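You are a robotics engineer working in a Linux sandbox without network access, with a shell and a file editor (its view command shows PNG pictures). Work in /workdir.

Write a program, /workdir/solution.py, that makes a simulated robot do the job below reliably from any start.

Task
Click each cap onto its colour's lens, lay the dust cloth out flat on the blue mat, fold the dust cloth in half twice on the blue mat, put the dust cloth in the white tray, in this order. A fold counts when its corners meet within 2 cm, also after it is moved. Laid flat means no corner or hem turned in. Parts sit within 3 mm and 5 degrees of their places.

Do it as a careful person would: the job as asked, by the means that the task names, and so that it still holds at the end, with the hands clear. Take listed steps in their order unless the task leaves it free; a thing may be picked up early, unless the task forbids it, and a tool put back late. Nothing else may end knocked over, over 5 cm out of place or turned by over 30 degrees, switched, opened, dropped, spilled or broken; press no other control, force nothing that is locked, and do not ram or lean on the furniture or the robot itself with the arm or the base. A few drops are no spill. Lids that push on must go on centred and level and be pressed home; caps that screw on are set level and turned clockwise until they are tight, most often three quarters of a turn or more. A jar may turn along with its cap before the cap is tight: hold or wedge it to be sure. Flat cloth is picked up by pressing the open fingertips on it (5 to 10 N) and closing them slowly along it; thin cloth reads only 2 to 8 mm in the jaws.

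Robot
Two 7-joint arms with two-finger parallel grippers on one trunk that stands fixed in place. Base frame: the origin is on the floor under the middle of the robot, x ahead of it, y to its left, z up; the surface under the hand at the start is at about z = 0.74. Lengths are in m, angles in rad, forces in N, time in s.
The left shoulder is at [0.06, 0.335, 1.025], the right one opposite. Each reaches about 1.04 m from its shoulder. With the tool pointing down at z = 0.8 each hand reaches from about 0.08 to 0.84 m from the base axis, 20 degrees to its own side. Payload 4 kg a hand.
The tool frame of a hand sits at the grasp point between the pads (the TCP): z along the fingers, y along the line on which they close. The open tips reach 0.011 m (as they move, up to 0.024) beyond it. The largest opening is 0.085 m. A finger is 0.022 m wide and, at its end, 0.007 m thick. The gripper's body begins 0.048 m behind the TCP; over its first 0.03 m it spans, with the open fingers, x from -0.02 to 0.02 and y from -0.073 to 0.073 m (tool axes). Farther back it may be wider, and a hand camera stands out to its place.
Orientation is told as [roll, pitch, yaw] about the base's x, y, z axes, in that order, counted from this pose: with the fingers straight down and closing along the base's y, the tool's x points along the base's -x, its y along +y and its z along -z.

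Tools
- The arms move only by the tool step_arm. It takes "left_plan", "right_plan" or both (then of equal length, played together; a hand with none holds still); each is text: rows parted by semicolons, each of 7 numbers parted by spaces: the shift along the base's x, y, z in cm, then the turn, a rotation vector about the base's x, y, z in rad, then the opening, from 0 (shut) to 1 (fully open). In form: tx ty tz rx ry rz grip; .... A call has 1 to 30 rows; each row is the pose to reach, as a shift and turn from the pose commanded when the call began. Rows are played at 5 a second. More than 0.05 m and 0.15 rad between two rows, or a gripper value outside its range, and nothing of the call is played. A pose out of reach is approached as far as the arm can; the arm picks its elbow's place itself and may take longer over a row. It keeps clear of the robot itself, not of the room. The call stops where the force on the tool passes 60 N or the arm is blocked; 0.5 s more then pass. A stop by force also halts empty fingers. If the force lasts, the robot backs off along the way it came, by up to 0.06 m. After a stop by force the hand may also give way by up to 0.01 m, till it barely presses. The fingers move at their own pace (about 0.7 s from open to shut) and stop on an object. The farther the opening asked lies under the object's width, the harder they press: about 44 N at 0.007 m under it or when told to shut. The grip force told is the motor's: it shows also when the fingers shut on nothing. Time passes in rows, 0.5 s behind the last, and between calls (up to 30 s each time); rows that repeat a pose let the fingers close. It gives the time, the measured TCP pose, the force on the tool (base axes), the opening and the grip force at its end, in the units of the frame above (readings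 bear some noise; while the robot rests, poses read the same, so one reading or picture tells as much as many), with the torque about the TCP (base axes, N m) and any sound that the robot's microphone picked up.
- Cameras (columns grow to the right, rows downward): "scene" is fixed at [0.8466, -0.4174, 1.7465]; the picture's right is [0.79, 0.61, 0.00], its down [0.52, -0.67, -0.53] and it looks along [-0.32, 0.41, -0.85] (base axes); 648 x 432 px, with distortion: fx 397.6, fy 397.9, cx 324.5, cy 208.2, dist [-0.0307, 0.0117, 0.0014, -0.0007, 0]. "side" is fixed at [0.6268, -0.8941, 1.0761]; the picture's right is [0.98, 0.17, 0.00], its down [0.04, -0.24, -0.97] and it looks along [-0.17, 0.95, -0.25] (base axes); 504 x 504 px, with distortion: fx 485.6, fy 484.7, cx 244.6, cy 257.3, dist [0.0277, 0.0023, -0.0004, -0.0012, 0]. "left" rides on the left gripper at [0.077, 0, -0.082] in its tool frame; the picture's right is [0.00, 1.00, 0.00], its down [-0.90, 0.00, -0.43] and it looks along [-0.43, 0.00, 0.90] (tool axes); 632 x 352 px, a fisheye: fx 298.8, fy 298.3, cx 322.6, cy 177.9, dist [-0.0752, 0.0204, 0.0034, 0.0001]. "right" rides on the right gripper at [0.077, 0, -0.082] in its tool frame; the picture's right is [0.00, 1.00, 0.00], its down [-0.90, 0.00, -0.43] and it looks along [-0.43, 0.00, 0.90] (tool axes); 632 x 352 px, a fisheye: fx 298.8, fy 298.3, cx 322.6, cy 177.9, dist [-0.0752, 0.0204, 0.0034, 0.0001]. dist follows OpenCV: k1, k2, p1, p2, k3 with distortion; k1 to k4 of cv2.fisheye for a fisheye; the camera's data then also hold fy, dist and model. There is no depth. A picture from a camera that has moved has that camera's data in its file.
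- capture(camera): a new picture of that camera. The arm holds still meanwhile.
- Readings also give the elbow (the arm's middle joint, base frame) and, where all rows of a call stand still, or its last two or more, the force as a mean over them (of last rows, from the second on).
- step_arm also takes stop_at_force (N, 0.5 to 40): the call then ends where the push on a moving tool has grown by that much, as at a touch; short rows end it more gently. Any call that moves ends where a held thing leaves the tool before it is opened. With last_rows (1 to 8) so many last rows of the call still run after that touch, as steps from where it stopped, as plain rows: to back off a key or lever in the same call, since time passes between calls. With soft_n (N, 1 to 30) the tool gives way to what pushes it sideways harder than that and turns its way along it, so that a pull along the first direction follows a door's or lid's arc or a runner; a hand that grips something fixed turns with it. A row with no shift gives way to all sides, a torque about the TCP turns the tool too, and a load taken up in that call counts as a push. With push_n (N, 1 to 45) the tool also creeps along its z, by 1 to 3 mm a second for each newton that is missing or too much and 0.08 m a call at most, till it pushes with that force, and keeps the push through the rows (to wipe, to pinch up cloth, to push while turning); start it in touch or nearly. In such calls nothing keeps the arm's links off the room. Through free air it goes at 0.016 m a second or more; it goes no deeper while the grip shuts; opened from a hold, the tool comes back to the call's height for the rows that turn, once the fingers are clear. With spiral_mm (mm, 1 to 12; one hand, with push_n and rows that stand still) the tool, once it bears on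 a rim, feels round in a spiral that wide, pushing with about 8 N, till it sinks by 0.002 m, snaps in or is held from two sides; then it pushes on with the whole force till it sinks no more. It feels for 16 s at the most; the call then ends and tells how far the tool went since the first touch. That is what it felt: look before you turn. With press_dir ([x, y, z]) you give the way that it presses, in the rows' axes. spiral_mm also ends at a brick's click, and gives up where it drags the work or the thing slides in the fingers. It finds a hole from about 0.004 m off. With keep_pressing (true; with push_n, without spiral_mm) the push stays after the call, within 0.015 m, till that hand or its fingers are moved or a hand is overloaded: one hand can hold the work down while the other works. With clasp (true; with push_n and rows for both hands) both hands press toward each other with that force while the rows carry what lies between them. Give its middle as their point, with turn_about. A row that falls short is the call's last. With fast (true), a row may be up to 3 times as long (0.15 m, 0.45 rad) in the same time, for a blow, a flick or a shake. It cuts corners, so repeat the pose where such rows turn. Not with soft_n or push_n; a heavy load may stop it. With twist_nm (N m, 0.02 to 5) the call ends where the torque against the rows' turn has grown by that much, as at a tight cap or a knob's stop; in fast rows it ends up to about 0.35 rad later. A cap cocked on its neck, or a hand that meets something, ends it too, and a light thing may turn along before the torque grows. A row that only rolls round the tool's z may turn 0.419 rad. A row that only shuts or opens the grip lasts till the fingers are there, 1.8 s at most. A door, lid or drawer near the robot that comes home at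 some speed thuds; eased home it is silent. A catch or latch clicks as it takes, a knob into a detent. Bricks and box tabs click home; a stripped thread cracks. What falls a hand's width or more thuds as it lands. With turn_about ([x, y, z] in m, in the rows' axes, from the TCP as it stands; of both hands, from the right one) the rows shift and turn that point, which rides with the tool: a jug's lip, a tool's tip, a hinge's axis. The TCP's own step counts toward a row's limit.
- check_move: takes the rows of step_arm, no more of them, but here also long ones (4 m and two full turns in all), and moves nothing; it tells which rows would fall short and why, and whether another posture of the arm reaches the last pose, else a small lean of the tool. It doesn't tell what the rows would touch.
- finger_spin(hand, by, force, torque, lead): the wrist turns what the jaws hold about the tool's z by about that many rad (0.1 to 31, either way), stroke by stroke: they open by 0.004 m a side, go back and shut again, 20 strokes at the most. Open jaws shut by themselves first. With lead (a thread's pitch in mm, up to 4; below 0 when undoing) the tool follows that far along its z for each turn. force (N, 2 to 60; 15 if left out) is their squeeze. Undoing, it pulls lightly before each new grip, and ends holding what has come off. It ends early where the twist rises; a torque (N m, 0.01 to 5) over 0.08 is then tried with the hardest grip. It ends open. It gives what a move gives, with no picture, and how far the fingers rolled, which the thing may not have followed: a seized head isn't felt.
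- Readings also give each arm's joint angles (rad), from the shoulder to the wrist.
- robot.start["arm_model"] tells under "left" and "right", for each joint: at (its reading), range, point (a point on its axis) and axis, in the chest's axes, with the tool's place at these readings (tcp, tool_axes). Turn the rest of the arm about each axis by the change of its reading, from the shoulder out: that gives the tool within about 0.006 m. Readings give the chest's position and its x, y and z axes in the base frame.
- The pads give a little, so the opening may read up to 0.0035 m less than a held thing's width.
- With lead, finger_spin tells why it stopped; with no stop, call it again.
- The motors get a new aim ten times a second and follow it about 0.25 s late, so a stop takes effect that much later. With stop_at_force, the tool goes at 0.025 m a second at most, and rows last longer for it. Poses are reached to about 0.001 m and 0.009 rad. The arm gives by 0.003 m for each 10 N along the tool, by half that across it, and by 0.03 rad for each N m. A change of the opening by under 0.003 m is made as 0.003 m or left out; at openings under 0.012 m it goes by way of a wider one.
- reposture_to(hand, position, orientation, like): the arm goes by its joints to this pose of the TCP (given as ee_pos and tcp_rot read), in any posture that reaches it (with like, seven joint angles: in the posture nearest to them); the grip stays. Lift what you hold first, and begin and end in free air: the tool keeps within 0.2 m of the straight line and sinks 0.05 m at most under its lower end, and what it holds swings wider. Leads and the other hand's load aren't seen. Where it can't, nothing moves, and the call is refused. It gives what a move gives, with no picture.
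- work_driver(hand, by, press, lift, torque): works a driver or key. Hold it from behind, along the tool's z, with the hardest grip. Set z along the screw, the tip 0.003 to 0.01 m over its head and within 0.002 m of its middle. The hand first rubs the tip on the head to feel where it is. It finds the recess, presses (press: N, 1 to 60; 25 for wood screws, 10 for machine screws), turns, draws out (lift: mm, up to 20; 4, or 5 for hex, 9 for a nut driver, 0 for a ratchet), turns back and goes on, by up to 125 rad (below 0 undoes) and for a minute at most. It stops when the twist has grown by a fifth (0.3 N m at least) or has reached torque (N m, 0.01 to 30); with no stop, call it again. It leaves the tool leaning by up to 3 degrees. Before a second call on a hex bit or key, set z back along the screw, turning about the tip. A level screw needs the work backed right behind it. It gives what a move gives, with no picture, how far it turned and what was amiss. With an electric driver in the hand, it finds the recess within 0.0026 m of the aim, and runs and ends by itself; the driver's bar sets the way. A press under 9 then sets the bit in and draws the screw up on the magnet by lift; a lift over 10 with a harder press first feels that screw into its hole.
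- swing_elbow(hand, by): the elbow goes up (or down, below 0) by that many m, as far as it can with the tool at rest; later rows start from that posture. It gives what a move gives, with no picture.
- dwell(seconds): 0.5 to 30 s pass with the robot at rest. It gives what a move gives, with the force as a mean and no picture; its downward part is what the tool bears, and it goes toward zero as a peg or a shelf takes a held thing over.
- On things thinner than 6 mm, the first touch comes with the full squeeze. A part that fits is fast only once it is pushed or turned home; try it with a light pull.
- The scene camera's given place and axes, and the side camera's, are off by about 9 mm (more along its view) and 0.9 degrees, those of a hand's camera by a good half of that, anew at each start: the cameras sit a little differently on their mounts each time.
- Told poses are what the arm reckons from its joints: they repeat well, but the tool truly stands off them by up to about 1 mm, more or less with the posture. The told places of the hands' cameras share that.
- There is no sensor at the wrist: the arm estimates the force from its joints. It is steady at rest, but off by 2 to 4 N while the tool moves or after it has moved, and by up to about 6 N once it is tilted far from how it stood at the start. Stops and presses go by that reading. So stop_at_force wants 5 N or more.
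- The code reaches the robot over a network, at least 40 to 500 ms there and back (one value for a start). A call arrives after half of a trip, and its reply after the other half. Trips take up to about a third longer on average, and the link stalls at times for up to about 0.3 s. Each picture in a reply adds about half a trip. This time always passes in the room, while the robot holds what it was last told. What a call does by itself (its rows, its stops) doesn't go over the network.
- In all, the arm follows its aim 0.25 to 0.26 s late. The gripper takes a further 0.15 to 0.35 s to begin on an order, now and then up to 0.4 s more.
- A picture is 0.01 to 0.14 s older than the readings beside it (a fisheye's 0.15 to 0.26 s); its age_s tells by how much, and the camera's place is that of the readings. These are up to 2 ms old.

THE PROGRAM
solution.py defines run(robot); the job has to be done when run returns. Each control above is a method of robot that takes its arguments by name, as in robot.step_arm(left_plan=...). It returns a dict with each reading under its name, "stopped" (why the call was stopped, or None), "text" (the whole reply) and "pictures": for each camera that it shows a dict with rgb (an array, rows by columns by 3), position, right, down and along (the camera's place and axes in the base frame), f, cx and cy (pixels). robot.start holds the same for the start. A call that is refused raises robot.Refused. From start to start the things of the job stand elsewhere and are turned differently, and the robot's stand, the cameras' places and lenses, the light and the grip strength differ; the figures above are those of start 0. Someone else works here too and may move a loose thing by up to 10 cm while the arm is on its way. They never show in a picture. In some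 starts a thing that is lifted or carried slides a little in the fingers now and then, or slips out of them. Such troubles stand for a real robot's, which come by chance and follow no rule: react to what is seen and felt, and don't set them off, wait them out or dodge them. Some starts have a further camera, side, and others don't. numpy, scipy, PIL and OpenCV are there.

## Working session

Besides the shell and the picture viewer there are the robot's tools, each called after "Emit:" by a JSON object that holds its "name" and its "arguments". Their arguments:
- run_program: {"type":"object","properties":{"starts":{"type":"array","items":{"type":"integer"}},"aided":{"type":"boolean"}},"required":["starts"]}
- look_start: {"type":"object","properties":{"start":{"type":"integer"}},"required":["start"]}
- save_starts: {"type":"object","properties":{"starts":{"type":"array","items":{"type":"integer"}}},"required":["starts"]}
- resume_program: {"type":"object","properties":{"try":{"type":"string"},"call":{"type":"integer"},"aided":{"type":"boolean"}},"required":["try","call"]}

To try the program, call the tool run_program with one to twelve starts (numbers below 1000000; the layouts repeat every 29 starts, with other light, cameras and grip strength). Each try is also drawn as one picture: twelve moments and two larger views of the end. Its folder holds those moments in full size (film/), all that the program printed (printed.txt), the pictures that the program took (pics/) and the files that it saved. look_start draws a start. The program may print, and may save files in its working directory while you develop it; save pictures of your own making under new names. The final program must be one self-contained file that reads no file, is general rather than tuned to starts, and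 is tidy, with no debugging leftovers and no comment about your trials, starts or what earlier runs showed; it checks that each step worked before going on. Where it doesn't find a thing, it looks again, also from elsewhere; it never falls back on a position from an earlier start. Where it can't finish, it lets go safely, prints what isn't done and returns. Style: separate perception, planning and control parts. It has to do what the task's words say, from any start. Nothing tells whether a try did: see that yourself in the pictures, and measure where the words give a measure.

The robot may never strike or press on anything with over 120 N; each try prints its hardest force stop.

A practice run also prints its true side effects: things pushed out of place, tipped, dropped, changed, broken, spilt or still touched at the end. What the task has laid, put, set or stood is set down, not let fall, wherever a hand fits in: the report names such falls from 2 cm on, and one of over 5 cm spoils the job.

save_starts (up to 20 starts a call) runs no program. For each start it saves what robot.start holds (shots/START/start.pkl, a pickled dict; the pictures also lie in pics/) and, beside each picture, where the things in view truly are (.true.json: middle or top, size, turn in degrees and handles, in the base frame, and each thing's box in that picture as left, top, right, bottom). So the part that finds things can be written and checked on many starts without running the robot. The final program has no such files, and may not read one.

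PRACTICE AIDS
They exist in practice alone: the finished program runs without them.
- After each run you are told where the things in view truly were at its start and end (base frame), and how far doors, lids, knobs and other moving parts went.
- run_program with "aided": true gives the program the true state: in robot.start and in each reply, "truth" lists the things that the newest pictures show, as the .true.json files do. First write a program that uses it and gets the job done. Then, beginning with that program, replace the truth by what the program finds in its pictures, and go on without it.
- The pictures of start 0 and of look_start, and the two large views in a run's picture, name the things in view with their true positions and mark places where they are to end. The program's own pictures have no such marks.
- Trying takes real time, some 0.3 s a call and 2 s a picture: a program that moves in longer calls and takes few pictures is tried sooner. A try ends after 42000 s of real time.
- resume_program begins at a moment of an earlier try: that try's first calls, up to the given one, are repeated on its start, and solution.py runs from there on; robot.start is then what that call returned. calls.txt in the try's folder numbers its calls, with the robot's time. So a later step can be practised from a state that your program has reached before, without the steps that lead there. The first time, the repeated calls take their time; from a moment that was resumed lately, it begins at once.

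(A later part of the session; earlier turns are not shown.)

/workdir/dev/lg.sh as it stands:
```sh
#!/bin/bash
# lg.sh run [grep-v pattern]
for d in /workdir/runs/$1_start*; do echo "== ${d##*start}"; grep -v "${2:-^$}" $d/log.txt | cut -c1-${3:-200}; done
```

Emit:
{"name": "run_program", "arguments": {"starts": [0,7,12,14,18,25,3,20,1,9], "aided": true}}

```text
start 0: the program ran to its end; ended at 147 s after 84 calls; force stops 0; side effects: none; picture: runs/049_start0/film.png
truly, at the start (base frame, m): purple lens cap middle [0.678, -0.304, 0.746], turned -99.0 degrees; red lens cap middle [0.549, -0.31, 0.746], turned -93.0 degrees; yellow lens cap middle [0.474, -0.306, 0.746], turned -72.0 degrees; green lens cap middle [0.754, -0.298, 0.746], turned -80.0 degrees; blue lens cap middle [0.472, -0.378, 0.746], turned 99.0 degrees; dust cloth middle [0.632, 0.123, 0.751], its own corners [[0.472, -0.053, 0.743], [0.631, -0.012, 0.743], [0.796, 0.29, 0.761], [0.654, 0.249, 0.743]], 39% lying open; blue mat top [0.675, 0.09, 0.742], turned -90.0 degrees; white tray top [0.618, 0.49, 0.744], turned -83.0 degrees; chamber cover middle [0.58, -0.47, 0.757], turned -90.0 degrees; scrap tray middle [0.72, -0.47, 0.751], turned -90.0 degrees
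truly, at the end (base frame, m): purple lens cap middle [0.678, -0.304, 0.746], turned -99.0 degrees; red lens cap middle [0.549, -0.31, 0.746], turned -93.0 degrees; yellow lens cap middle [0.474, -0.306, 0.746], turned -72.0 degrees; green lens cap middle [0.754, -0.298, 0.746], turned -80.0 degrees; blue lens cap middle [0.472, -0.378, 0.746], turned 99.0 degrees; dust cloth middle [0.651, -0.082, 0.751], its own corners [[0.88, -0.144, 0.743], [0.639, -0.158, 0.746], [0.644, 0.02, 0.752], [0.49, -0.162, 0.743]], 42% lying open; blue mat top [0.675, 0.09, 0.742], turned -90.0 degrees; white tray top [0.618, 0.49, 0.744], turned -83.0 degrees; white tray middle [0.618, 0.49, 0.755], turned -83.0 degrees

start 7: the program ran to its end; ended at 158 s after 84 calls; force stops 0; side effects: none; picture: runs/049_start7/film.png
truly, at the start (base frame, m): purple lens cap middle [0.68, -0.535, 0.746], turned -69.0 degrees; red lens cap middle [0.608, -0.531, 0.746], turned 180.0 degrees; yellow lens cap middle [0.454, -0.494, 0.746], turned 151.0 degrees; green lens cap middle [0.766, -0.503, 0.746], turned -88.0 degrees; blue lens cap middle [0.524, -0.535, 0.746], turned -81.0 degrees; dust cloth middle [0.64, -0.094, 0.751], its own corners [[0.561, -0.318, 0.743], [0.692, -0.219, 0.743], [0.725, 0.125, 0.762], [0.61, 0.031, 0.743]], 39% lying open; blue mat top [0.675, -0.11, 0.742], turned -90.0 degrees; white tray top [0.675, 0.291, 0.744], turned -87.0 degrees; chamber cover middle [0.58, -0.67, 0.757], turned -90.0 degrees; scrap tray middle [0.72, -0.67, 0.751], turned -90.0 degrees
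truly, at the end (base frame, m): purple lens cap middle [0.68, -0.535, 0.746], turned -69.0 degrees; red lens cap middle [0.608, -0.531, 0.746], turned 180.0 degrees; yellow lens cap middle [0.454, -0.494, 0.746], turned 151.0 degrees; green lens cap middle [0.766, -0.503, 0.746], turned -88.0 degrees; blue lens cap middle [0.524, -0.535, 0.746], turned -81.0 degrees; dust cloth middle [0.668, -0.051, 0.746], its own corners [[0.823, -0.205, 0.743], [0.824, 0.089, 0.743], [0.51, 0.099, 0.743], [0.518, -0.2, 0.743]], 81% lying open; blue mat top [0.675, -0.11, 0.742], turned -90.0 degrees; white tray top [0.675, 0.291, 0.744], turned -87.0 degrees; white tray middle [0.675, 0.291, 0.755], turned -87.0 degrees

start 12: the program ran to its end; ended at 174 s after 84 calls; force stops 0; side effects: none; picture: runs/049_start12/film.png
truly, at the start (base frame, m): purple lens cap middle [0.64, -0.492, 0.746], turned 77.0 degrees; red lens cap middle [0.678, -0.404, 0.746], turned 83.0 degrees; yellow lens cap middle [0.484, -0.451, 0.746], turned 12.0 degrees; green lens cap middle [0.744, -0.415, 0.746], turned -23.0 degrees; blue lens cap middle [0.585, -0.412, 0.746], turned -113.0 degrees; dust cloth middle [0.727, -0.045, 0.751], its own corners [[0.62, -0.258, 0.743], [0.764, -0.175, 0.743], [0.842, 0.159, 0.762], [0.714, 0.082, 0.743]], 39% lying open; blue mat top [0.675, -0.01, 0.742], turned -90.0 degrees; white tray top [0.64, 0.403, 0.744], turned -91.0 degrees; chamber cover middle [0.58, -0.57, 0.757], turned -90.0 degrees; scrap tray middle [0.72, -0.57, 0.751], turned -90.0 degrees
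truly, at the end (base frame, m): purple lens cap middle [0.64, -0.492, 0.746], turned 77.0 degrees; red lens cap middle [0.678, -0.404, 0.746], turned 83.0 degrees; yellow lens cap middle [0.484, -0.451, 0.746], turned 12.0 degrees; green lens cap middle [0.744, -0.415, 0.746], turned -23.0 degrees; blue lens cap middle [0.585, -0.412, 0.746], turned -113.0 degrees; dust cloth middle [0.684, -0.008, 0.745], its own corners [[0.847, -0.169, 0.743], [0.862, 0.125, 0.743], [0.52, 0.15, 0.743], [0.512, -0.148, 0.743]], 87% lying open; blue mat top [0.675, -0.01, 0.742], turned -90.0 degrees; white tray top [0.64, 0.403, 0.744], turned -91.0 degrees; white tray middle [0.64, 0.403, 0.755], turned -91.0 degrees

start 14: the program ran to its end; ended at 126 s after 64 calls; force stops 0; side effects: none; picture: runs/049_start14/film.png
truly, at the start (base frame, m): purple lens cap middle [0.658, -0.553, 0.746], turned -27.0 degrees; red lens cap middle [0.624, -0.489, 0.746], turned -94.0 degrees; yellow lens cap middle [0.485, -0.549, 0.746], turned 66.0 degrees; green lens cap middle [0.723, -0.531, 0.746], turned 39.0 degrees; blue lens cap middle [0.567, -0.509, 0.746], turned -86.0 degrees; dust cloth middle [0.622, -0.125, 0.751], its own corners [[0.536, -0.346, 0.743], [0.671, -0.251, 0.743], [0.716, 0.092, 0.761], [0.597, 0.001, 0.743]], 39% lying open; blue mat top [0.675, -0.11, 0.742], turned -90.0 degrees; white tray top [0.654, 0.273, 0.744], turned -86.0 degrees; chamber cover middle [0.58, -0.67, 0.757], turned -90.0 degrees; scrap tray middle [0.72, -0.67, 0.751], turned -90.0 degrees
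truly, at the end (base frame, m): purple lens cap middle [0.658, -0.553, 0.746], turned -27.0 degrees; red lens cap middle [0.624, -0.489, 0.746], turned -94.0 degrees; yellow lens cap middle [0.485, -0.549, 0.746], turned 66.0 degrees; green lens cap middle [0.723, -0.531, 0.746], turned 39.0 degrees; blue lens cap middle [0.567, -0.509, 0.746], turned -86.0 degrees; dust cloth middle [0.666, -0.038, 0.744], its own corners [[0.793, -0.21, 0.743], [0.864, 0.068, 0.753], [0.485, 0.114, 0.743], [0.501, -0.183, 0.745]], 89% lying open; blue mat top [0.675, -0.11, 0.742], turned -90.0 degrees; white tray top [0.654, 0.273, 0.744], turned -86.0 degrees; white tray middle [0.654, 0.273, 0.755], turned -86.0 degrees

start 18: the program ran to its end; ended at 133 s after 70 calls; force stops 0; side effects: none; picture: runs/049_start18/film.png
truly, at the start (base frame, m): purple lens cap middle [0.727, -0.337, 0.746], turned -113.0 degrees; red lens cap middle [0.519, -0.385, 0.746], turned -164.0 degrees; yellow lens cap middle [0.534, -0.296, 0.746], turned -81.0 degrees; green lens cap middle [0.755, -0.277, 0.746], turned -100.0 degrees; blue lens cap middle [0.658, -0.305, 0.746], turned -133.0 degrees; dust cloth middle [0.684, 0.084, 0.751], its own corners [[0.506, -0.074, 0.743], [0.669, -0.048, 0.743], [0.872, 0.226, 0.765], [0.718, 0.208, 0.743]], 39% lying open; blue mat top [0.675, 0.09, 0.742], turned -90.0 degrees; white tray top [0.613, 0.477, 0.744], turned -92.0 degrees; chamber cover middle [0.58, -0.47, 0.757], turned -90.0 degrees; white tray middle [0.613, 0.477, 0.755], turned -92.0 degrees
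truly, at the end (base frame, m): purple lens cap middle [0.727, -0.337, 0.746], turned -113.0 degrees; red lens cap middle [0.519, -0.385, 0.746], turned -164.0 degrees; yellow lens cap middle [0.534, -0.296, 0.746], turned -81.0 degrees; green lens cap middle [0.755, -0.277, 0.746], turned -100.0 degrees; blue lens cap middle [0.658, -0.305, 0.746], turned -133.0 degrees; dust cloth middle [0.67, 0.03, 0.744], its own corners [[0.828, -0.135, 0.743], [0.869, 0.156, 0.743], [0.493, 0.184, 0.743], [0.496, -0.115, 0.743]], 92% lying open; blue mat top [0.675, 0.09, 0.742], turned -90.0 degrees; white tray top [0.613, 0.477, 0.744], turned -92.0 degrees; white tray middle [0.613, 0.477, 0.755], turned -92.0 degrees

start 25: the program ran to its end; ended at 173 s after 93 calls; force stops 0; side effects: none; picture: runs/049_start25/film.png
truly, at the start (base frame, m): purple lens cap middle [0.623, -0.453, 0.746], turned 176.0 degrees; red lens cap middle [0.569, -0.445, 0.746], turned 24.0 degrees; yellow lens cap middle [0.502, -0.459, 0.746], turned -93.0 degrees; green lens cap middle [0.691, -0.459, 0.746], turned -123.0 degrees; blue lens cap middle [0.493, -0.573, 0.746], turned -101.0 degrees; dust cloth middle [0.714, -0.074, 0.751], its own corners [[0.606, -0.287, 0.743], [0.75, -0.205, 0.743], [0.829, 0.131, 0.761], [0.701, 0.053, 0.743]], 39% lying open; blue mat top [0.675, -0.06, 0.742], turned -90.0 degrees; white tray top [0.684, 0.352, 0.744], turned -89.0 degrees
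truly, at the end (base frame, m): purple lens cap middle [0.623, -0.453, 0.746], turned 176.0 degrees; red lens cap middle [0.569, -0.445, 0.746], turned 24.0 degrees; yellow lens cap middle [0.502, -0.459, 0.746], turned -93.0 degrees; green lens cap middle [0.691, -0.459, 0.746], turned -123.0 degrees; blue lens cap middle [0.493, -0.573, 0.746], turned -101.0 degrees; dust cloth middle [0.661, -0.01, 0.745], its own corners [[0.807, -0.195, 0.743], [0.849, 0.102, 0.743], [0.522, 0.172, 0.743], [0.47, -0.123, 0.743]], 88% lying open; blue mat top [0.675, -0.06, 0.742], turned -90.0 degrees; white tray top [0.684, 0.352, 0.744], turned -89.0 degrees; white tray middle [0.684, 0.352, 0.755], turned -89.0 degrees

start 3: the program ran to its end; ended at 162 s after 84 calls; force stops 0; side effects: none; picture: runs/049_start3/film.png
truly, at the start (base frame, m): purple lens cap middle [0.68, -0.404, 0.746], turned -147.0 degrees; red lens cap middle [0.59, -0.352, 0.746], turned 109.0 degrees; yellow lens cap middle [0.658, -0.336, 0.746], turned -20.0 degrees; green lens cap middle [0.749, -0.363, 0.746], turned -108.0 degrees; blue lens cap middle [0.487, -0.395, 0.746], turned -19.0 degrees; dust cloth middle [0.631, 0.083, 0.751], its own corners [[0.51, -0.122, 0.743], [0.657, -0.049, 0.743], [0.758, 0.28, 0.761], [0.627, 0.211, 0.743]], 38% lying open; blue mat top [0.675, 0.04, 0.742], turned -90.0 degrees; white tray top [0.673, 0.436, 0.744], turned -91.0 degrees; chamber cover middle [0.58, -0.52, 0.757], turned -90.0 degrees; scrap tray middle [0.72, -0.52, 0.751], turned -90.0 degrees
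truly, at the end (base frame, m): purple lens cap middle [0.68, -0.404, 0.746], turned -147.0 degrees; red lens cap middle [0.59, -0.352, 0.746], turned 109.0 degrees; yellow lens cap middle [0.658, -0.336, 0.746], turned -20.0 degrees; green lens cap middle [0.749, -0.363, 0.746], turned -108.0 degrees; blue lens cap middle [0.487, -0.395, 0.746], turned -19.0 degrees; dust cloth middle [0.666, 0.008, 0.745], its own corners [[0.831, -0.158, 0.743], [0.859, 0.134, 0.743], [0.488, 0.16, 0.743], [0.497, -0.138, 0.743]], 92% lying open; blue mat top [0.675, 0.04, 0.742], turned -90.0 degrees; white tray top [0.673, 0.436, 0.744], turned -91.0 degrees; white tray middle [0.673, 0.436, 0.755], turned -91.0 degrees

start 20: the program ran to its end; ended at 154 s after 63 calls; force stops 0; side effects: none; picture: runs/049_start20/film.png
truly, at the start (base frame, m): purple lens cap middle [0.679, -0.394, 0.746], turned -60.0 degrees; red lens cap middle [0.584, -0.353, 0.746], turned -91.0 degrees; yellow lens cap middle [0.474, -0.479, 0.746], turned 30.0 degrees; green lens cap middle [0.746, -0.381, 0.746], turned 132.0 degrees; blue lens cap middle [0.493, -0.363, 0.746], turned -162.0 degrees; dust cloth middle [0.616, 0.021, 0.751], its own corners [[0.486, -0.178, 0.743], [0.635, -0.114, 0.743], [0.755, 0.211, 0.76], [0.618, 0.148, 0.743]], 39% lying open; blue mat top [0.675, 0.04, 0.742], turned -90.0 degrees; white tray top [0.613, 0.445, 0.744], turned -89.0 degrees; chamber cover middle [0.58, -0.52, 0.757], turned -90.0 degrees; scrap tray middle [0.72, -0.52, 0.751], turned -90.0 degrees
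truly, at the end (base frame, m): purple lens cap middle [0.679, -0.394, 0.746], turned -60.0 degrees; red lens cap middle [0.584, -0.353, 0.746], turned -91.0 degrees; yellow lens cap middle [0.474, -0.479, 0.746], turned 30.0 degrees; green lens cap middle [0.746, -0.381, 0.746], turned 132.0 degrees; blue lens cap middle [0.493, -0.363, 0.746], turned -162.0 degrees; dust cloth middle [0.658, 0.006, 0.745], its own corners [[0.819, -0.166, 0.743], [0.84, 0.129, 0.743], [0.512, 0.182, 0.743], [0.464, -0.112, 0.743]], 89% lying open; blue mat top [0.675, 0.04, 0.742], turned -90.0 degrees; white tray top [0.613, 0.445, 0.744], turned -89.0 degrees; white tray middle [0.613, 0.445, 0.755], turned -89.0 degrees

start 1: the program ran to its end; ended at 141 s after 71 calls; force stops 0; side effects: none; picture: runs/049_start1/film.png
truly, at the start (base frame, m): purple lens cap middle [0.628, -0.434, 0.746], turned 169.0 degrees; red lens cap middle [0.605, -0.488, 0.746], turned 172.0 degrees; yellow lens cap middle [0.453, -0.407, 0.746], turned 108.0 degrees; green lens cap middle [0.717, -0.48, 0.746], turned 87.0 degrees; blue lens cap middle [0.522, -0.451, 0.746], turned 7.0 degrees; dust cloth middle [0.711, -0.026, 0.751], its own corners [[0.548, -0.199, 0.743], [0.708, -0.161, 0.743], [0.881, 0.137, 0.761], [0.736, 0.1, 0.743]], 39% lying open; blue mat top [0.675, -0.06, 0.742], turned -90.0 degrees; white tray top [0.643, 0.329, 0.744], turned -85.0 degrees; chamber cover middle [0.58, -0.62, 0.757], turned -90.0 degrees
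truly, at the end (base frame, m): purple lens cap middle [0.628, -0.434, 0.746], turned 169.0 degrees; red lens cap middle [0.605, -0.488, 0.746], turned 172.0 degrees; yellow lens cap middle [0.453, -0.407, 0.746], turned 108.0 degrees; green lens cap middle [0.717, -0.48, 0.746], turned 87.0 degrees; blue lens cap middle [0.522, -0.451, 0.746], turned 7.0 degrees; dust cloth middle [0.676, -0.01, 0.744], its own corners [[0.864, -0.16, 0.743], [0.818, 0.108, 0.743], [0.49, 0.136, 0.743], [0.498, -0.162, 0.743]], 94% lying open; blue mat top [0.675, -0.06, 0.742], turned -90.0 degrees; white tray top [0.643, 0.329, 0.744], turned -85.0 degrees; white tray middle [0.643, 0.329, 0.755], turned -85.0 degrees

start 9: the program ran to its end; ended at 148 s after 77 calls; force stops 0; side effects: none; picture: runs/049_start9/film.png
truly, at the start (base frame, m): purple lens cap middle [0.485, -0.581, 0.746], turned -110.0 degrees; red lens cap middle [0.679, -0.479, 0.746], turned 103.0 degrees; yellow lens cap middle [0.658, -0.418, 0.746], turned -49.0 degrees; green lens cap middle [0.75, -0.443, 0.746], turned 30.0 degrees; blue lens cap middle [0.543, -0.479, 0.746], turned -11.0 degrees; dust cloth middle [0.638, -0.034, 0.751], its own corners [[0.515, -0.236, 0.743], [0.662, -0.167, 0.743], [0.77, 0.16, 0.762], [0.636, 0.094, 0.743]], 39% lying open; blue mat top [0.675, -0.06, 0.742], turned -90.0 degrees; white tray top [0.581, 0.329, 0.744], turned -91.0 degrees; chamber cover middle [0.58, -0.62, 0.757], turned -90.0 degrees; scrap tray middle [0.72, -0.62, 0.751], turned -90.0 degrees
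truly, at the end (base frame, m): purple lens cap middle [0.485, -0.581, 0.746], turned -110.0 degrees; red lens cap middle [0.679, -0.479, 0.746], turned 103.0 degrees; yellow lens cap middle [0.658, -0.418, 0.746], turned -49.0 degrees; green lens cap middle [0.75, -0.443, 0.746], turned 30.0 degrees; blue lens cap middle [0.543, -0.479, 0.746], turned -11.0 degrees; dust cloth middle [0.677, 0.007, 0.745], its own corners [[0.815, -0.177, 0.743], [0.871, 0.113, 0.743], [0.532, 0.178, 0.743], [0.498, -0.118, 0.743]], 86% lying open; blue mat top [0.675, -0.06, 0.742], turned -90.0 degrees; white tray top [0.581, 0.329, 0.744], turned -91.0 degrees; white tray middle [0.581, 0.329, 0.755], turned -91.0 degrees
```

```bash
cd /workdir; dev/lg.sh 049 "open 0.3[89] top 0.77\|MID\|COR\|left the tool" 150; echo; for d in runs/049_*; do grep -h MID $d/log.txt | sed "s/\$/ s${d##*start}/"; done | cut -d' ' -f3- | sort | sed 's/00 / /' | awk '{printf "%s | ", $0; if (NR%3==0) print ""}'
```

```text
== 0
BUNDLE 0 tilt 0.00 w0 0.0 (r c0 w0.0 [-13.1 24 22])
BUNDLE 1 tilt 0.00 w0 1.6 (r c0 w1.6 [-18.3 0.8 1.0])
BUNDLE 2 tilt 0.00 w0 1.6 (r c0 w1.6 [-18.4 25 5.9])
BUNDLE 3 tilt 0.00 w0 1.6 (r c0 w1.6 [-43 3.8 -10.7])
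BUNDLE 0 tilt -0.30 w0 0.0 (l c1 w0.0 [-21 24 7.9])
BUNDLE 1 tilt -0.30 w0 0.0 (l c1 w0.0 [-23 21 12.0])
BUNDLE 2 tilt -0.30 w0 0.0 (l c1 w0.0 [-20.0 18.4 9.8])
BUNDLE 3 tilt -0.30 w0 1.6 (l c1 w0.0 [-24 23 10.6])
 CLOTH overview t143 [880 -144 743] [639 -158 746] [644 20.0 752] [490 -162 743] open 0.42 top 0.776
messy
 CLOTH overview t146 [880 -144 743] [639 -158 746] [644 20.0 752] [490 -162 743] open 0.42 top 0.776
== 1
BUNDLE 0 tilt 0.00 w0 0.0 (r c0 w0.0 [-9.8 33 21])
BUNDLE 1 tilt 0.00 w0 2.5 (r c0 w2.5 [-16.2 9.7 14.0])
BUNDLE 0 tilt -0.30 w0 2.5 (l c1 w2.1 [-9.9 14.1 16.4])
 CLOTH overview t85 [887 -154 743] [844 103 746] [489 144 743] [491 -156 743] open 1.00 top 0.752
messy
 CLOTH overview t140 [864 -160 743] [818 108 743] [490 136 743] [498 -162 743] open 0.94 top 0.758
== 12
BUNDLE 0 tilt 0.00 w0 2.4 (r c0 w2.4 [-11.6 -0.5 -0.4])
BUNDLE 0 tilt -0.55 w0 8.4 (l c1 w1.9 [-4.3 10.3 10.4])
 CLOTH overview t73 [859 -156 743] [872 133 743] [488 174 743] [464 -123 743] open 1.00 top 0.758
messy
 CLOTH overview t173 [847 -169 743] [862 125 743] [520 150 743] [512 -148 743] open 0.87 top 0.761
== 14
BUNDLE 0 tilt 0.00 w0 4.7 (r c0 w2.3 [-10.1 0.8 0.6])
BUNDLE 0 tilt -0.42 w0 5.7 (l c1 w0.0 [5.6 14.3 37])
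BUNDLE 1 tilt -0.42 w0 2.1 (l c1 w2.1 [23 13.9 16.5])
 CLOTH overview t89 [868 -183 743] [864 85 743] [502 139 743] [474 -158 745] open 0.95 top 0.762
messy
 CLOTH overview t126 [793 -210 743] [864 68 753] [485 114 743] [501 -183 745] open 0.89 top 0.769
== 18
BUNDLE 0 tilt 0.00 w0 2.4 (r c0 w2.4 [-10.0 1.1 -0.0])
BUNDLE 0 tilt -0.30 w0 2.4 (l c1 w2.4 [-15.0 6.6 10.9])
 CLOTH overview t64 [861 -119 743] [872 171 743] [474 192 743] [464 -107 743] open 1.00 top 0.749
messy
 CLOTH overview t133 [828 -135 743] [869 156 743] [493 184 743] [496 -115 743] open 0.92 top 0.759
== 20
BUNDLE 0 tilt 0.00 w0 2.5 (r c0 w2.5 [-11.2 0.5 -0.3])
BUNDLE 0 tilt -0.30 w0 2.5 (l c1 w2.0 [-16.8 5.8 8.7])
 CLOTH overview t76 [849 -146 743] [867 145 743] [469 174 743] [452 -124 743] open 1.00 top 0.748
messy
 CLOTH overview t152 [819 -166 743] [840 129 743] [512 182 743] [464 -112 743] open 0.89 top 0.769
== 25
unflip 8.6000 [-1.037, 0.628, -1.744, 1.541, 0.623, 1.691, 2.48]
BUNDLE 0 tilt 0.00 w0 1.9 (r c0 w1.9 [-13.1 0.5 0.7])
BUNDLE 0 tilt -0.50 w0 7.7 (l c1 w0.0 [-13.4 11.5 32])
BUNDLE 1 tilt -0.50 w0 2.5 (l c1 w1.9 [0.6 0.0 5.3])
 CLOTH overview t90 [857 -151 743] [848 145 743] [450 140 743] [457 -159 743] open 1.00 top 0.748
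messy
 CLOTH overview t172 [807 -195 743] [849 102 743] [522 172 743] [470 -123 743] open 0.88 top 0.773
== 3
BUNDLE 0 tilt 0.00 w0 2.4 (r c0 w2.4 [-11.9 0.3 0.7])
BUNDLE 0 tilt -0.30 w0 1.9 (l c1 w1.9 [-18.5 5.9 8.1])
 CLOTH overview t70 [862 -149 743] [877 140 743] [483 175 743] [463 -124 743] open 1.00 top 0.750
messy
 CLOTH overview t161 [831 -158 743] [859 134 743] [488 160 743] [497 -138 743] open 0.92 top 0.771
== 7
BUNDLE 0 tilt 0.00 w0 2.4 (r c0 w2.4 [-13.2 -0.6 0.5])
BUNDLE 0 tilt -0.45 w0 2.4 (l c1 w2.4 [-12.8 10.8 9.0])
 CLOTH overview t63 [849 -199 743] [858 94 743] [459 109 743] [452 -190 743] open 1.00 top 0.749
messy
 CLOTH overview t158 [823 -205 743] [824 89 743] [510 99 743] [518 -200 743] open 0.81 top 0.774
== 9
BUNDLE 0 tilt 0.00 w0 2.4 (r c0 w2.4 [-11.7 0.8 0.3])
BUNDLE 0 tilt -0.30 w0 2.0 (l c1 w2.0 [-10.7 5.4 12.5])
 CLOTH overview t65 [856 -155 743] [875 122 743] [487 178 743] [460 -119 743] open 1.00 top 0.756
messy
 CLOTH overview t148 [815 -177 743] [871 113 743] [532 178 743] [498 -118 743] open 0.86 top 0.761

0.35 5 1 0.0 0.0 188 192 380 t2 s7 | 0.35 5 1 0.0 0.0 190 183 371 t2 s12 | 0.35 5 1 0.3 0.0 188 187 377 t6 s3 | 
0.35 5 1 1.9 1.9 175 185 392 t6 s18 | 0.35 5 1 1.9 1.9 176 175 388 t2 s12 | 0.35 5 1 1.9 1.9 177 177 387 t6 s3 | 
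0.35 5 1 2.4 2.4 179 175 376 t6 s3 | 0.35 5 1 2.4 2.4 194 141 349 t2 s7 | 0.35 5 1 2.4 2.4 204 142 348 t6 s3 | 
0.35 5 1 2.9 2.9 173 177 389 t6 s18 | 0.35 5 1 3.1 3.1 188 140 342 t2 s25 | 0.35 5 1 3.7 3.7 177 141 341 t2 s25 | 
0.35 5 5 1.5 1.5 189 175 386 t8 s25 | 0.35 5 5 2.5 2.5 172 177 379 t22 s20 | 0.35 5 5 2.5 2.5 176 178 371 t22 s20 | 
0.35 5 5 2.5 2.5 177 159 361 t8 s25 | 0.35 9 1 0.0 0.0 181 203 398 t2 s25 | 0.35 9 1 1.6 1.6 187 175 371 t7 s18 | 
0.35 9 1 1.9 1.9 176 178 377 t6 s12 | 0.35 9 1 1.9 1.9 178 177 381 t7 s18 | 0.35 9 1 3.1 2.4 182 169 362 t6 s12 | 
0.35 9 1 3.1 3.1 191 142 343 t2 s25 | 0.35 9 1 8.1 1.9 173 171 400 t2 s25 | 0.35 9 1 8.7 2.8 178 140 342 t2 s25 | 
0.45 5 1 2.4 2.4 171 174 378 t2 s3 | 0.45 5 1 2.4 2.4 173 176 388 t2 s9 | 0.45 5 1 2.4 2.4 177 175 386 t2 s3 | 
0.45 5 1 2.4 2.4 178 176 384 t2 s9 | 0.45 5 1 3.1 3.1 192 143 358 t2 s25 | 0.45 5 1 6.8 2.8 178 140 361 t2 s25 | 
0.45 5 5 2.0 2.0 173 179 392 t9 s9 | 0.45 5 5 2.4 2.4 162 158 360 t8 s12 | 0.45 5 5 2.4 2.4 172 175 398 t9 s9 | 
0.45 5 5 2.4 2.4 178 174 372 t4 s3 | 0.45 5 5 3.2 3.2 171 144 362 t4 s3 | 0.45 5 5 8.4 1.9 180 159 358 t8 s12 | 
0.45 9 5 2.4 2.4 165 180 399 t8 s7 | 0.45 9 5 2.5 2.5 174 175 396 t9 s1 | 0.45 9 5 2.5 2.5 195 159 352 t5 s25 | 
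0.45 9 5 3.2 2.7 176 177 397 t8 s7 | 0.45 9 5 4.0 2.5 164 173 392 t5 s25 | 0.45 9 5 7.6 0.0 175 157 357 t9 s1 | 
0.55 5 1 3.2 3.2 172 177 397 t6 s18 | 0.55 5 1 4.8 2.4 178 178 399 t6 s18 | 0.55 5 5 2.0 2.0 177 173 392 t10 s9 | 
0.55 5 5 2.7 2.7 176 125 346 t11 s7 | 0.55 5 5 3.2 2.9 194 162 364 t9 s18 | 0.55 5 5 3.5 3.5 164 122 348 t11 s7 | 
0.55 5 5 3.6 2.7 174 141 372 t10 s9 | 0.55 5 5 8.3 1.9 171 154 369 t9 s18 | 0.55 9 1 2.7 2.7 172 176 384 t6 s9 | 
0.55 9 1 2.7 2.7 176 176 387 t6 s9 | 0.55 9 1 2.9 2.9 174 176 396 t6 s12 | 0.55 9 1 3.2 3.2 152 160 372 t6 s9 | 
0.55 9 1 3.6 3.6 175 120 356 t6 s9 | 0.55 9 1 6.5 2.4 180 178 386 t6 s12 | 0.70 5 1 0.0 0.0 195 172 366 t6 s14 | 
0.70 5 1 2.1 2.1 176 135 345 t4 s1 | 0.70 5 1 2.1 2.1 177 135 349 t4 s1 | 0.70 5 1 2.4 2.4 171 178 400 t4 s3 | 
0.70 5 1 2.4 2.4 177 177 374 t6 s12 | 0.70 5 1 2.4 2.4 178 177 396 t4 s3 | 0.70 5 1 2.5 2.5 169 174 385 t4 s1 | 
0.70 5 1 2.5 2.5 170 176 384 t4 s1 | 0.70 5 1 2.9 2.9 170 177 382 t6 s12 | 0.70 5 1 3.1 3.1 173 144 355 t6 s12 | 
0.70 5 1 3.1 3.1 177 143 361 t6 s12 | 0.70 5 1 4.4 2.3 173 177 395 t6 s14 | 0.70 5 5 2.7 2.7 193 142 347 t9 s7 | 
0.70 5 5 3.5 3.5 172 157 363 t9 s7 | 0.70 9 1 2.3 2.3 176 172 383 t6 s14 | 0.70 9 1 2.5 2.5 175 177 398 t6 s20 | 
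0.70 9 1 2.8 2.8 161 181 399 t6 s20 | 0.70 9 1 3.2 3.2 179 159 379 t6 s7 | 0.70 9 1 3.6 3.6 171 119 375 t6 s14 | 
0.70 9 1 4.1 3.5 166 144 353 t6 s7 | 0.70 9 5 10.5 10.0 169 162 351 t6 s7 | 0.70 9 5 12.0 2.8 162 157 373 t9 s20 | 
0.70 9 5 2.4 2.4 194 124 355 t6 s7 | 0.70 9 5 2.7 2.7 163 161 366 t10 s3 | 0.70 9 5 3.2 2.7 156 163 390 t10 s3 | 
0.70 9 5 3.6 3.6 174 145 369 t9 s20 | 
```

```bash
cd /workdir && ls src exp dev runs | head -150 && wc -l src/*.py && cat mk.sh
```

```text
dev:
base0.py
cam.py
colors.py
ik.py
last.py
layouts.py
lg.sh
lib.py
masks.py
orth.py
ov.py
pick.py
t_b2.py
t_bundle.py
t_c.py
t_cal.py
t_cor.py
t_hover.py
t_lens.py
t_mat.py
t_plan.py
t_res.py
t_scene.py
t_sp.py
t_tray.py
t_tray0.py
t_w.py

exp:
a1.py
c1.py
c2.py
c3.py
f2.py
g1.py
g2.py
g3.py
g4.py
g5.py
g6.py
g7.py
g8.py
k1.py
p2.py
p3.py
p4.py
p5.py
p6.py
pt.py
s1.py
s2.py
s3.py
t1.py
t2.py
t3.py

runs:
003_start0
004_start0
005_start0
006_start0
007_start0
008_start0
009_start0
010_start0
011_start0
012_start0
013_start0
014_start0
015_start0
016_start0
017_start0
018_start0
019_start0
020_start0
021_start0
022_start0
023_start0
024_start0
025_start0
026_start0
027_start0
028_start0
029_start0
030_start0
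031_start0
032_start0
033_start0
034_start0
035_start0
036_start0
037_start0
038_start0
039_start0
040_start0
040_start1
040_start10
040_start11
040_start2
040_start3
040_start4
040_start5
040_start6
040_start7
040_start8
040_start9
041_start0
041_start1
041_start10
041_start11
041_start14
041_start16
041_start2
041_start3
041_start30
041_start5
041_start7
041_start8
042_start0
043_start0
044_start0
045_start1
045_start11
045_start16
045_start7
046_start1
046_start11
046_start16
047_start0
047_start10
047_start12
047_start14
047_start18
047_start20
047_start25
047_start3
047_start7
048_start0
048_start12
048_start14
048_start18
048_start20
048_start25
048_start3
048_start7
049_start0
049_start1
049_start12
049_start14
   71 src/00_head.py
   97 src/10_see.py
  124 src/12_table.py
  172 src/14_caps.py
  107 src/16_cloth.py
   45 src/18_tray.py
   96 src/20_kin.py
   20 src/21_survey.py
   70 src/22_capplan.py
  228 src/24_clothplan.py
  116 src/30_arms.py
   36 src/35_site.py
  194 src/40_capjob.py
  108 src/50_clothjob.py
   60 src/90_dev.py
 1544 total
#!/bin/bash
# mk.sh exp.py : library + experiment -> solution.py
cd /workdir; cat src/[0-8]*.py src/90_dev.py $1 > solution.py; python3 -m py_compile solution.py
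```

```bash
cd /workdir && cat src/00_head.py src/30_arms.py src/35_site.py
```

```text
"""Caps the lenses, spreads the dust cloth, folds it twice and puts it in the tray."""
import re
from collections import namedtuple

import cv2
import numpy as np
from scipy import ndimage
from scipy.spatial.transform import Rotation

HANDS = ("left", "right")
UP = np.array([0.0, 0.0, 1.0])
TABLE_Z = 0.74
MAT_Z = 0.742

DEBUG = {}  # DEV
Pose = namedtuple("Pose", "p R grip")


class Trouble(Exception):
    """A step did not go as planned."""


class Slipped(Trouble):
    """What a hand held has left it."""


def unit(v):
    v = np.asarray(v, float)
    return v / np.linalg.norm(v)


def heading(angle):
    return np.array([np.cos(angle), np.sin(angle)])


def azimuth(v):
    return float(np.arctan2(v[1], v[0]))


def wrap(angle, period=2 * np.pi):
    return (angle + period / 2) % period - period / 2


def point(xy, z):
    return np.array([xy[0], xy[1], z], float)


def turn(vector):
    return Rotation.from_rotvec(vector).as_matrix()


def turn_between(first, second):
    return Rotation.from_matrix(second @ first.T).as_rotvec()


def fit(errors, guess, spread, tolerances):
    """Least squares that ignores outliers; each value is expected within its spread of the guess."""
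    guess, spread = np.array(guess, float), np.array(spread, float)
    values = guess.copy()
    for tolerance in tolerances:
        error = errors(values)
        slopes = np.column_stack([(errors(values + step) - error) * 100 for step in np.diag(spread) / 100])
        weighted = slopes.T * (0.1 * tolerance ** 2 / (tolerance ** 2 + error ** 2) ** 2)
        values -= spread * np.linalg.solve(weighted @ slopes + np.eye(len(values)),
                                           weighted @ error + (values - guess) / spread)
    return values


def narrowing(first, last, steps=12):
    return [*np.geomspace(first, last, steps), last, last]


# ---------------------------------------------------------------------------
# Control: the arms
# ---------------------------------------------------------------------------

EMPTY_WIDTH = 0.001


class Arms:
    """Plays absolute poses on the robot and keeps its newest readings."""

    def __init__(self, robot):
        self.robot = robot
        self.reading = robot.start
        self.snaps = 0
        self.mounts = {camera: np.zeros(6) for camera in robot.start["pictures"]}
        self.grip = {hand: min(1.0, robot.start[hand + "_width"] / FULL_OPENING) for hand in HANDS}

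    def pose(self, hand):
        R = Rotation.from_euler("xyz", self.reading[hand + "_tcp_rot"]).as_matrix() @ TOOL_DOWN
        return Pose(np.array(self.reading[hand + "_ee_pos"], float), R, self.grip[hand])

    def width(self, hand):
        return self.reading[hand + "_width"]

    def force(self, hand):
        return np.array(self.reading[hand + "_force"], float)

    def note(self, reading):
        self.reading = reading
        self.snaps += any(line.startswith("heard") and ("snap" in line or "click" in line)
                          for line in reading["text"].splitlines())
        return reading

    def holds(self, hand):
        return self.grip[hand] == 0 and self.width(hand) > EMPTY_WIDTH

    def send(self, rows, options):
        plans = {}
        for hand, poses in rows.items():
            now = self.pose(hand)
            plans[hand + "_plan"] = "; ".join(
                " ".join("%.4f" % value for value in [*(100 * (pose.p - now.p)), *turn_between(now.R, pose.R), pose.grip])
                for pose in poses)
        self.note(self.robot.step_arm(**plans, **options))
        log_step(self, rows, options)  # DEV
        return self.reading["stopped"] or ""

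    def play(self, rows, **options):
        """Plays rows of poses, a list for each hand, to their end or to a touch that the options wait for."""
        count = max(len(poses) for poses in rows.values())
        rows = {hand: poses + poses[-1:] * (count - len(poses)) for hand, poses in rows.items()}
        holding = [hand for hand in HANDS if self.holds(hand)]
        first = 0
        while first < count:
            part = {hand: poses[first:first + 30] for hand, poses in rows.items()}
            stopped = self.send(part, options)
            last_row = re.search(r"in row (\d+)", stopped)
            played = int(last_row[1]) if last_row else min(30, count - first)
            first += played
            self.grip.update({hand: poses[played - 1].grip for hand, poses in part.items()})
            if any(self.grip[hand] == 0 and not self.holds(hand) for hand in holding):
                raise Slipped("it has left the fingers")
            missed = max(np.linalg.norm(self.pose(hand).p - poses[played - 1].p) for hand, poses in part.items())
            if "blocked" in stopped or "its limit" in stopped or "out of reach" in self.reading["text"] and missed > 0.008:
                raise Trouble("an arm could not go on")
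            if stopped and "left the tool" not in stopped:
                return

    def follow(self, ways, step=0.045, swing=0.14, **options):
        """Moves through waypoints, each a dict of poses by hand."""
        now = {hand: self.pose(hand) for way in ways for hand in way}
        rows = {hand: [] for hand in now}
        for way in ways:
            goal = {**now, **way}
            count = int(np.ceil(max(
                max(np.linalg.norm(goal[hand].p - now[hand].p) / step,
                    np.linalg.norm(turn_between(now[hand].R, goal[hand].R)) / swing, 1) for hand in now)))
            for hand in now:
                rows[hand] += [between(now[hand], goal[hand], k / count) for k in range(1, count + 1)]
            now = goal
        self.play(rows, **options)

    def winding(self, hand):
        model = self.robot.start["arm_model"][hand]
        return np.pi + np.sign(np.dot(model["axis"][6], model["tool_axes"][2])) * self.reading[hand + "_joint angles"][6]

    def travel(self, goals, **options):
        """Moves through free air, rolling each wrist the way round that keeps it off its stop."""
        rolls = {}
        for hand, goal in goals.items():
            shortest = swing_and_roll(self.pose(hand).R, goal.R)[1]
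            wound, wanted = self.winding(hand), winding(hand, goal)
            rolls[hand] = wanted - wound + wrap(shortest - wanted + wound)
            if abs(wrap(wanted)) < WRIST_SLACK and -WRIST_SLACK < wound + shortest < 2 * np.pi + 2 * WRIST_SLACK:
                rolls[hand] = shortest
        count = max(int(np.ceil(max(
            np.linalg.norm(goal.p - self.pose(hand).p) / 0.045, 1,
            np.hypot(np.linalg.norm(swing_and_roll(self.pose(hand).R, goal.R)[0]), rolls[hand]) / 0.14)))
            for hand, goal in goals.items())
        self.play({hand: [between(self.pose(hand), goal, k / count, rolls[hand]) for k in range(1, count + 1)]
                   for hand, goal in goals.items()}, **options)

    def unflip(self, hand):
        """Turns a shoulder that stands bent over backward, and so near a joint's end, the usual way round."""
        joints = np.array(self.reading[hand + "_joint angles"])
        if joints[1] < 0:
            joints[:3] = wrap(joints[0] + np.pi), -joints[1], wrap(joints[2] + np.pi)
            self.note(self.robot.reposture_to(hand=hand, position=self.reading[hand + "_ee_pos"],
                                              orientation=self.reading[hand + "_tcp_rot"], like=joints.tolist()))
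            log("unflip", self.reading["time_s"], str(self.reading[hand + "_joint angles"]))  # DEV

    def look(self, *cameras):
        """Pictures taken once the arms have come to rest."""
        self.note(self.robot.dwell(seconds=0.5))
        return [View(self.robot.capture(camera=camera)["pictures"][camera], self.mounts[camera]) for camera in cameras]

# ---------------------------------------------------------------------------
# Control: looking round
# ---------------------------------------------------------------------------

class Site:
    """The fixed things of the workplace, measured from several sides by both hand cameras."""

    def __init__(self, arms):
        self.arms = arms
        self.views = {hand: [View(arms.robot.start["pictures"][hand], arms.mounts[hand])] for hand in HANDS}
        for hand in HANDS:
            arms.unflip(hand)
        self.mat = self.first_sight_of_mat()
        self.visit(survey_poses(self.mat))
        self.mats = {hand: calibrate(self.views[hand], self.mat) for hand in HANDS}
        self.mat = Rectangle(*np.mean(list(self.mats.values()), 0))
        self.table_edge = table_front(self.views["right"], self.mats["right"]) or table_front(self.views["left"], self.mats["left"])

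    def visit(self, poses):
        """Takes a picture from each pose, in the order that rolls the wrists least."""
        ordered = {hand: sorted(stops, key=lambda pose: abs(winding(hand, pose) - self.arms.winding(hand)))
                   for hand, stops in poses.items()}
        for stop in zip(*ordered.values()):
            self.arms.travel(dict(zip(ordered, stop)))
            for hand, view in zip(ordered, self.arms.look(*ordered)):
                self.views[hand].append(view)

    def first_sight_of_mat(self):
        try:
            return rough_mat([self.views[hand][0] for hand in HANDS])
        except Trouble:
            self.visit({hand: [Pose(np.array([0.5, side * 0.2, 1.1]), tool(side * 0.4), 1)]
                        for hand, side in zip(HANDS, (1, -1))})
            return rough_mat([self.views[hand][-1] for hand in HANDS])
```

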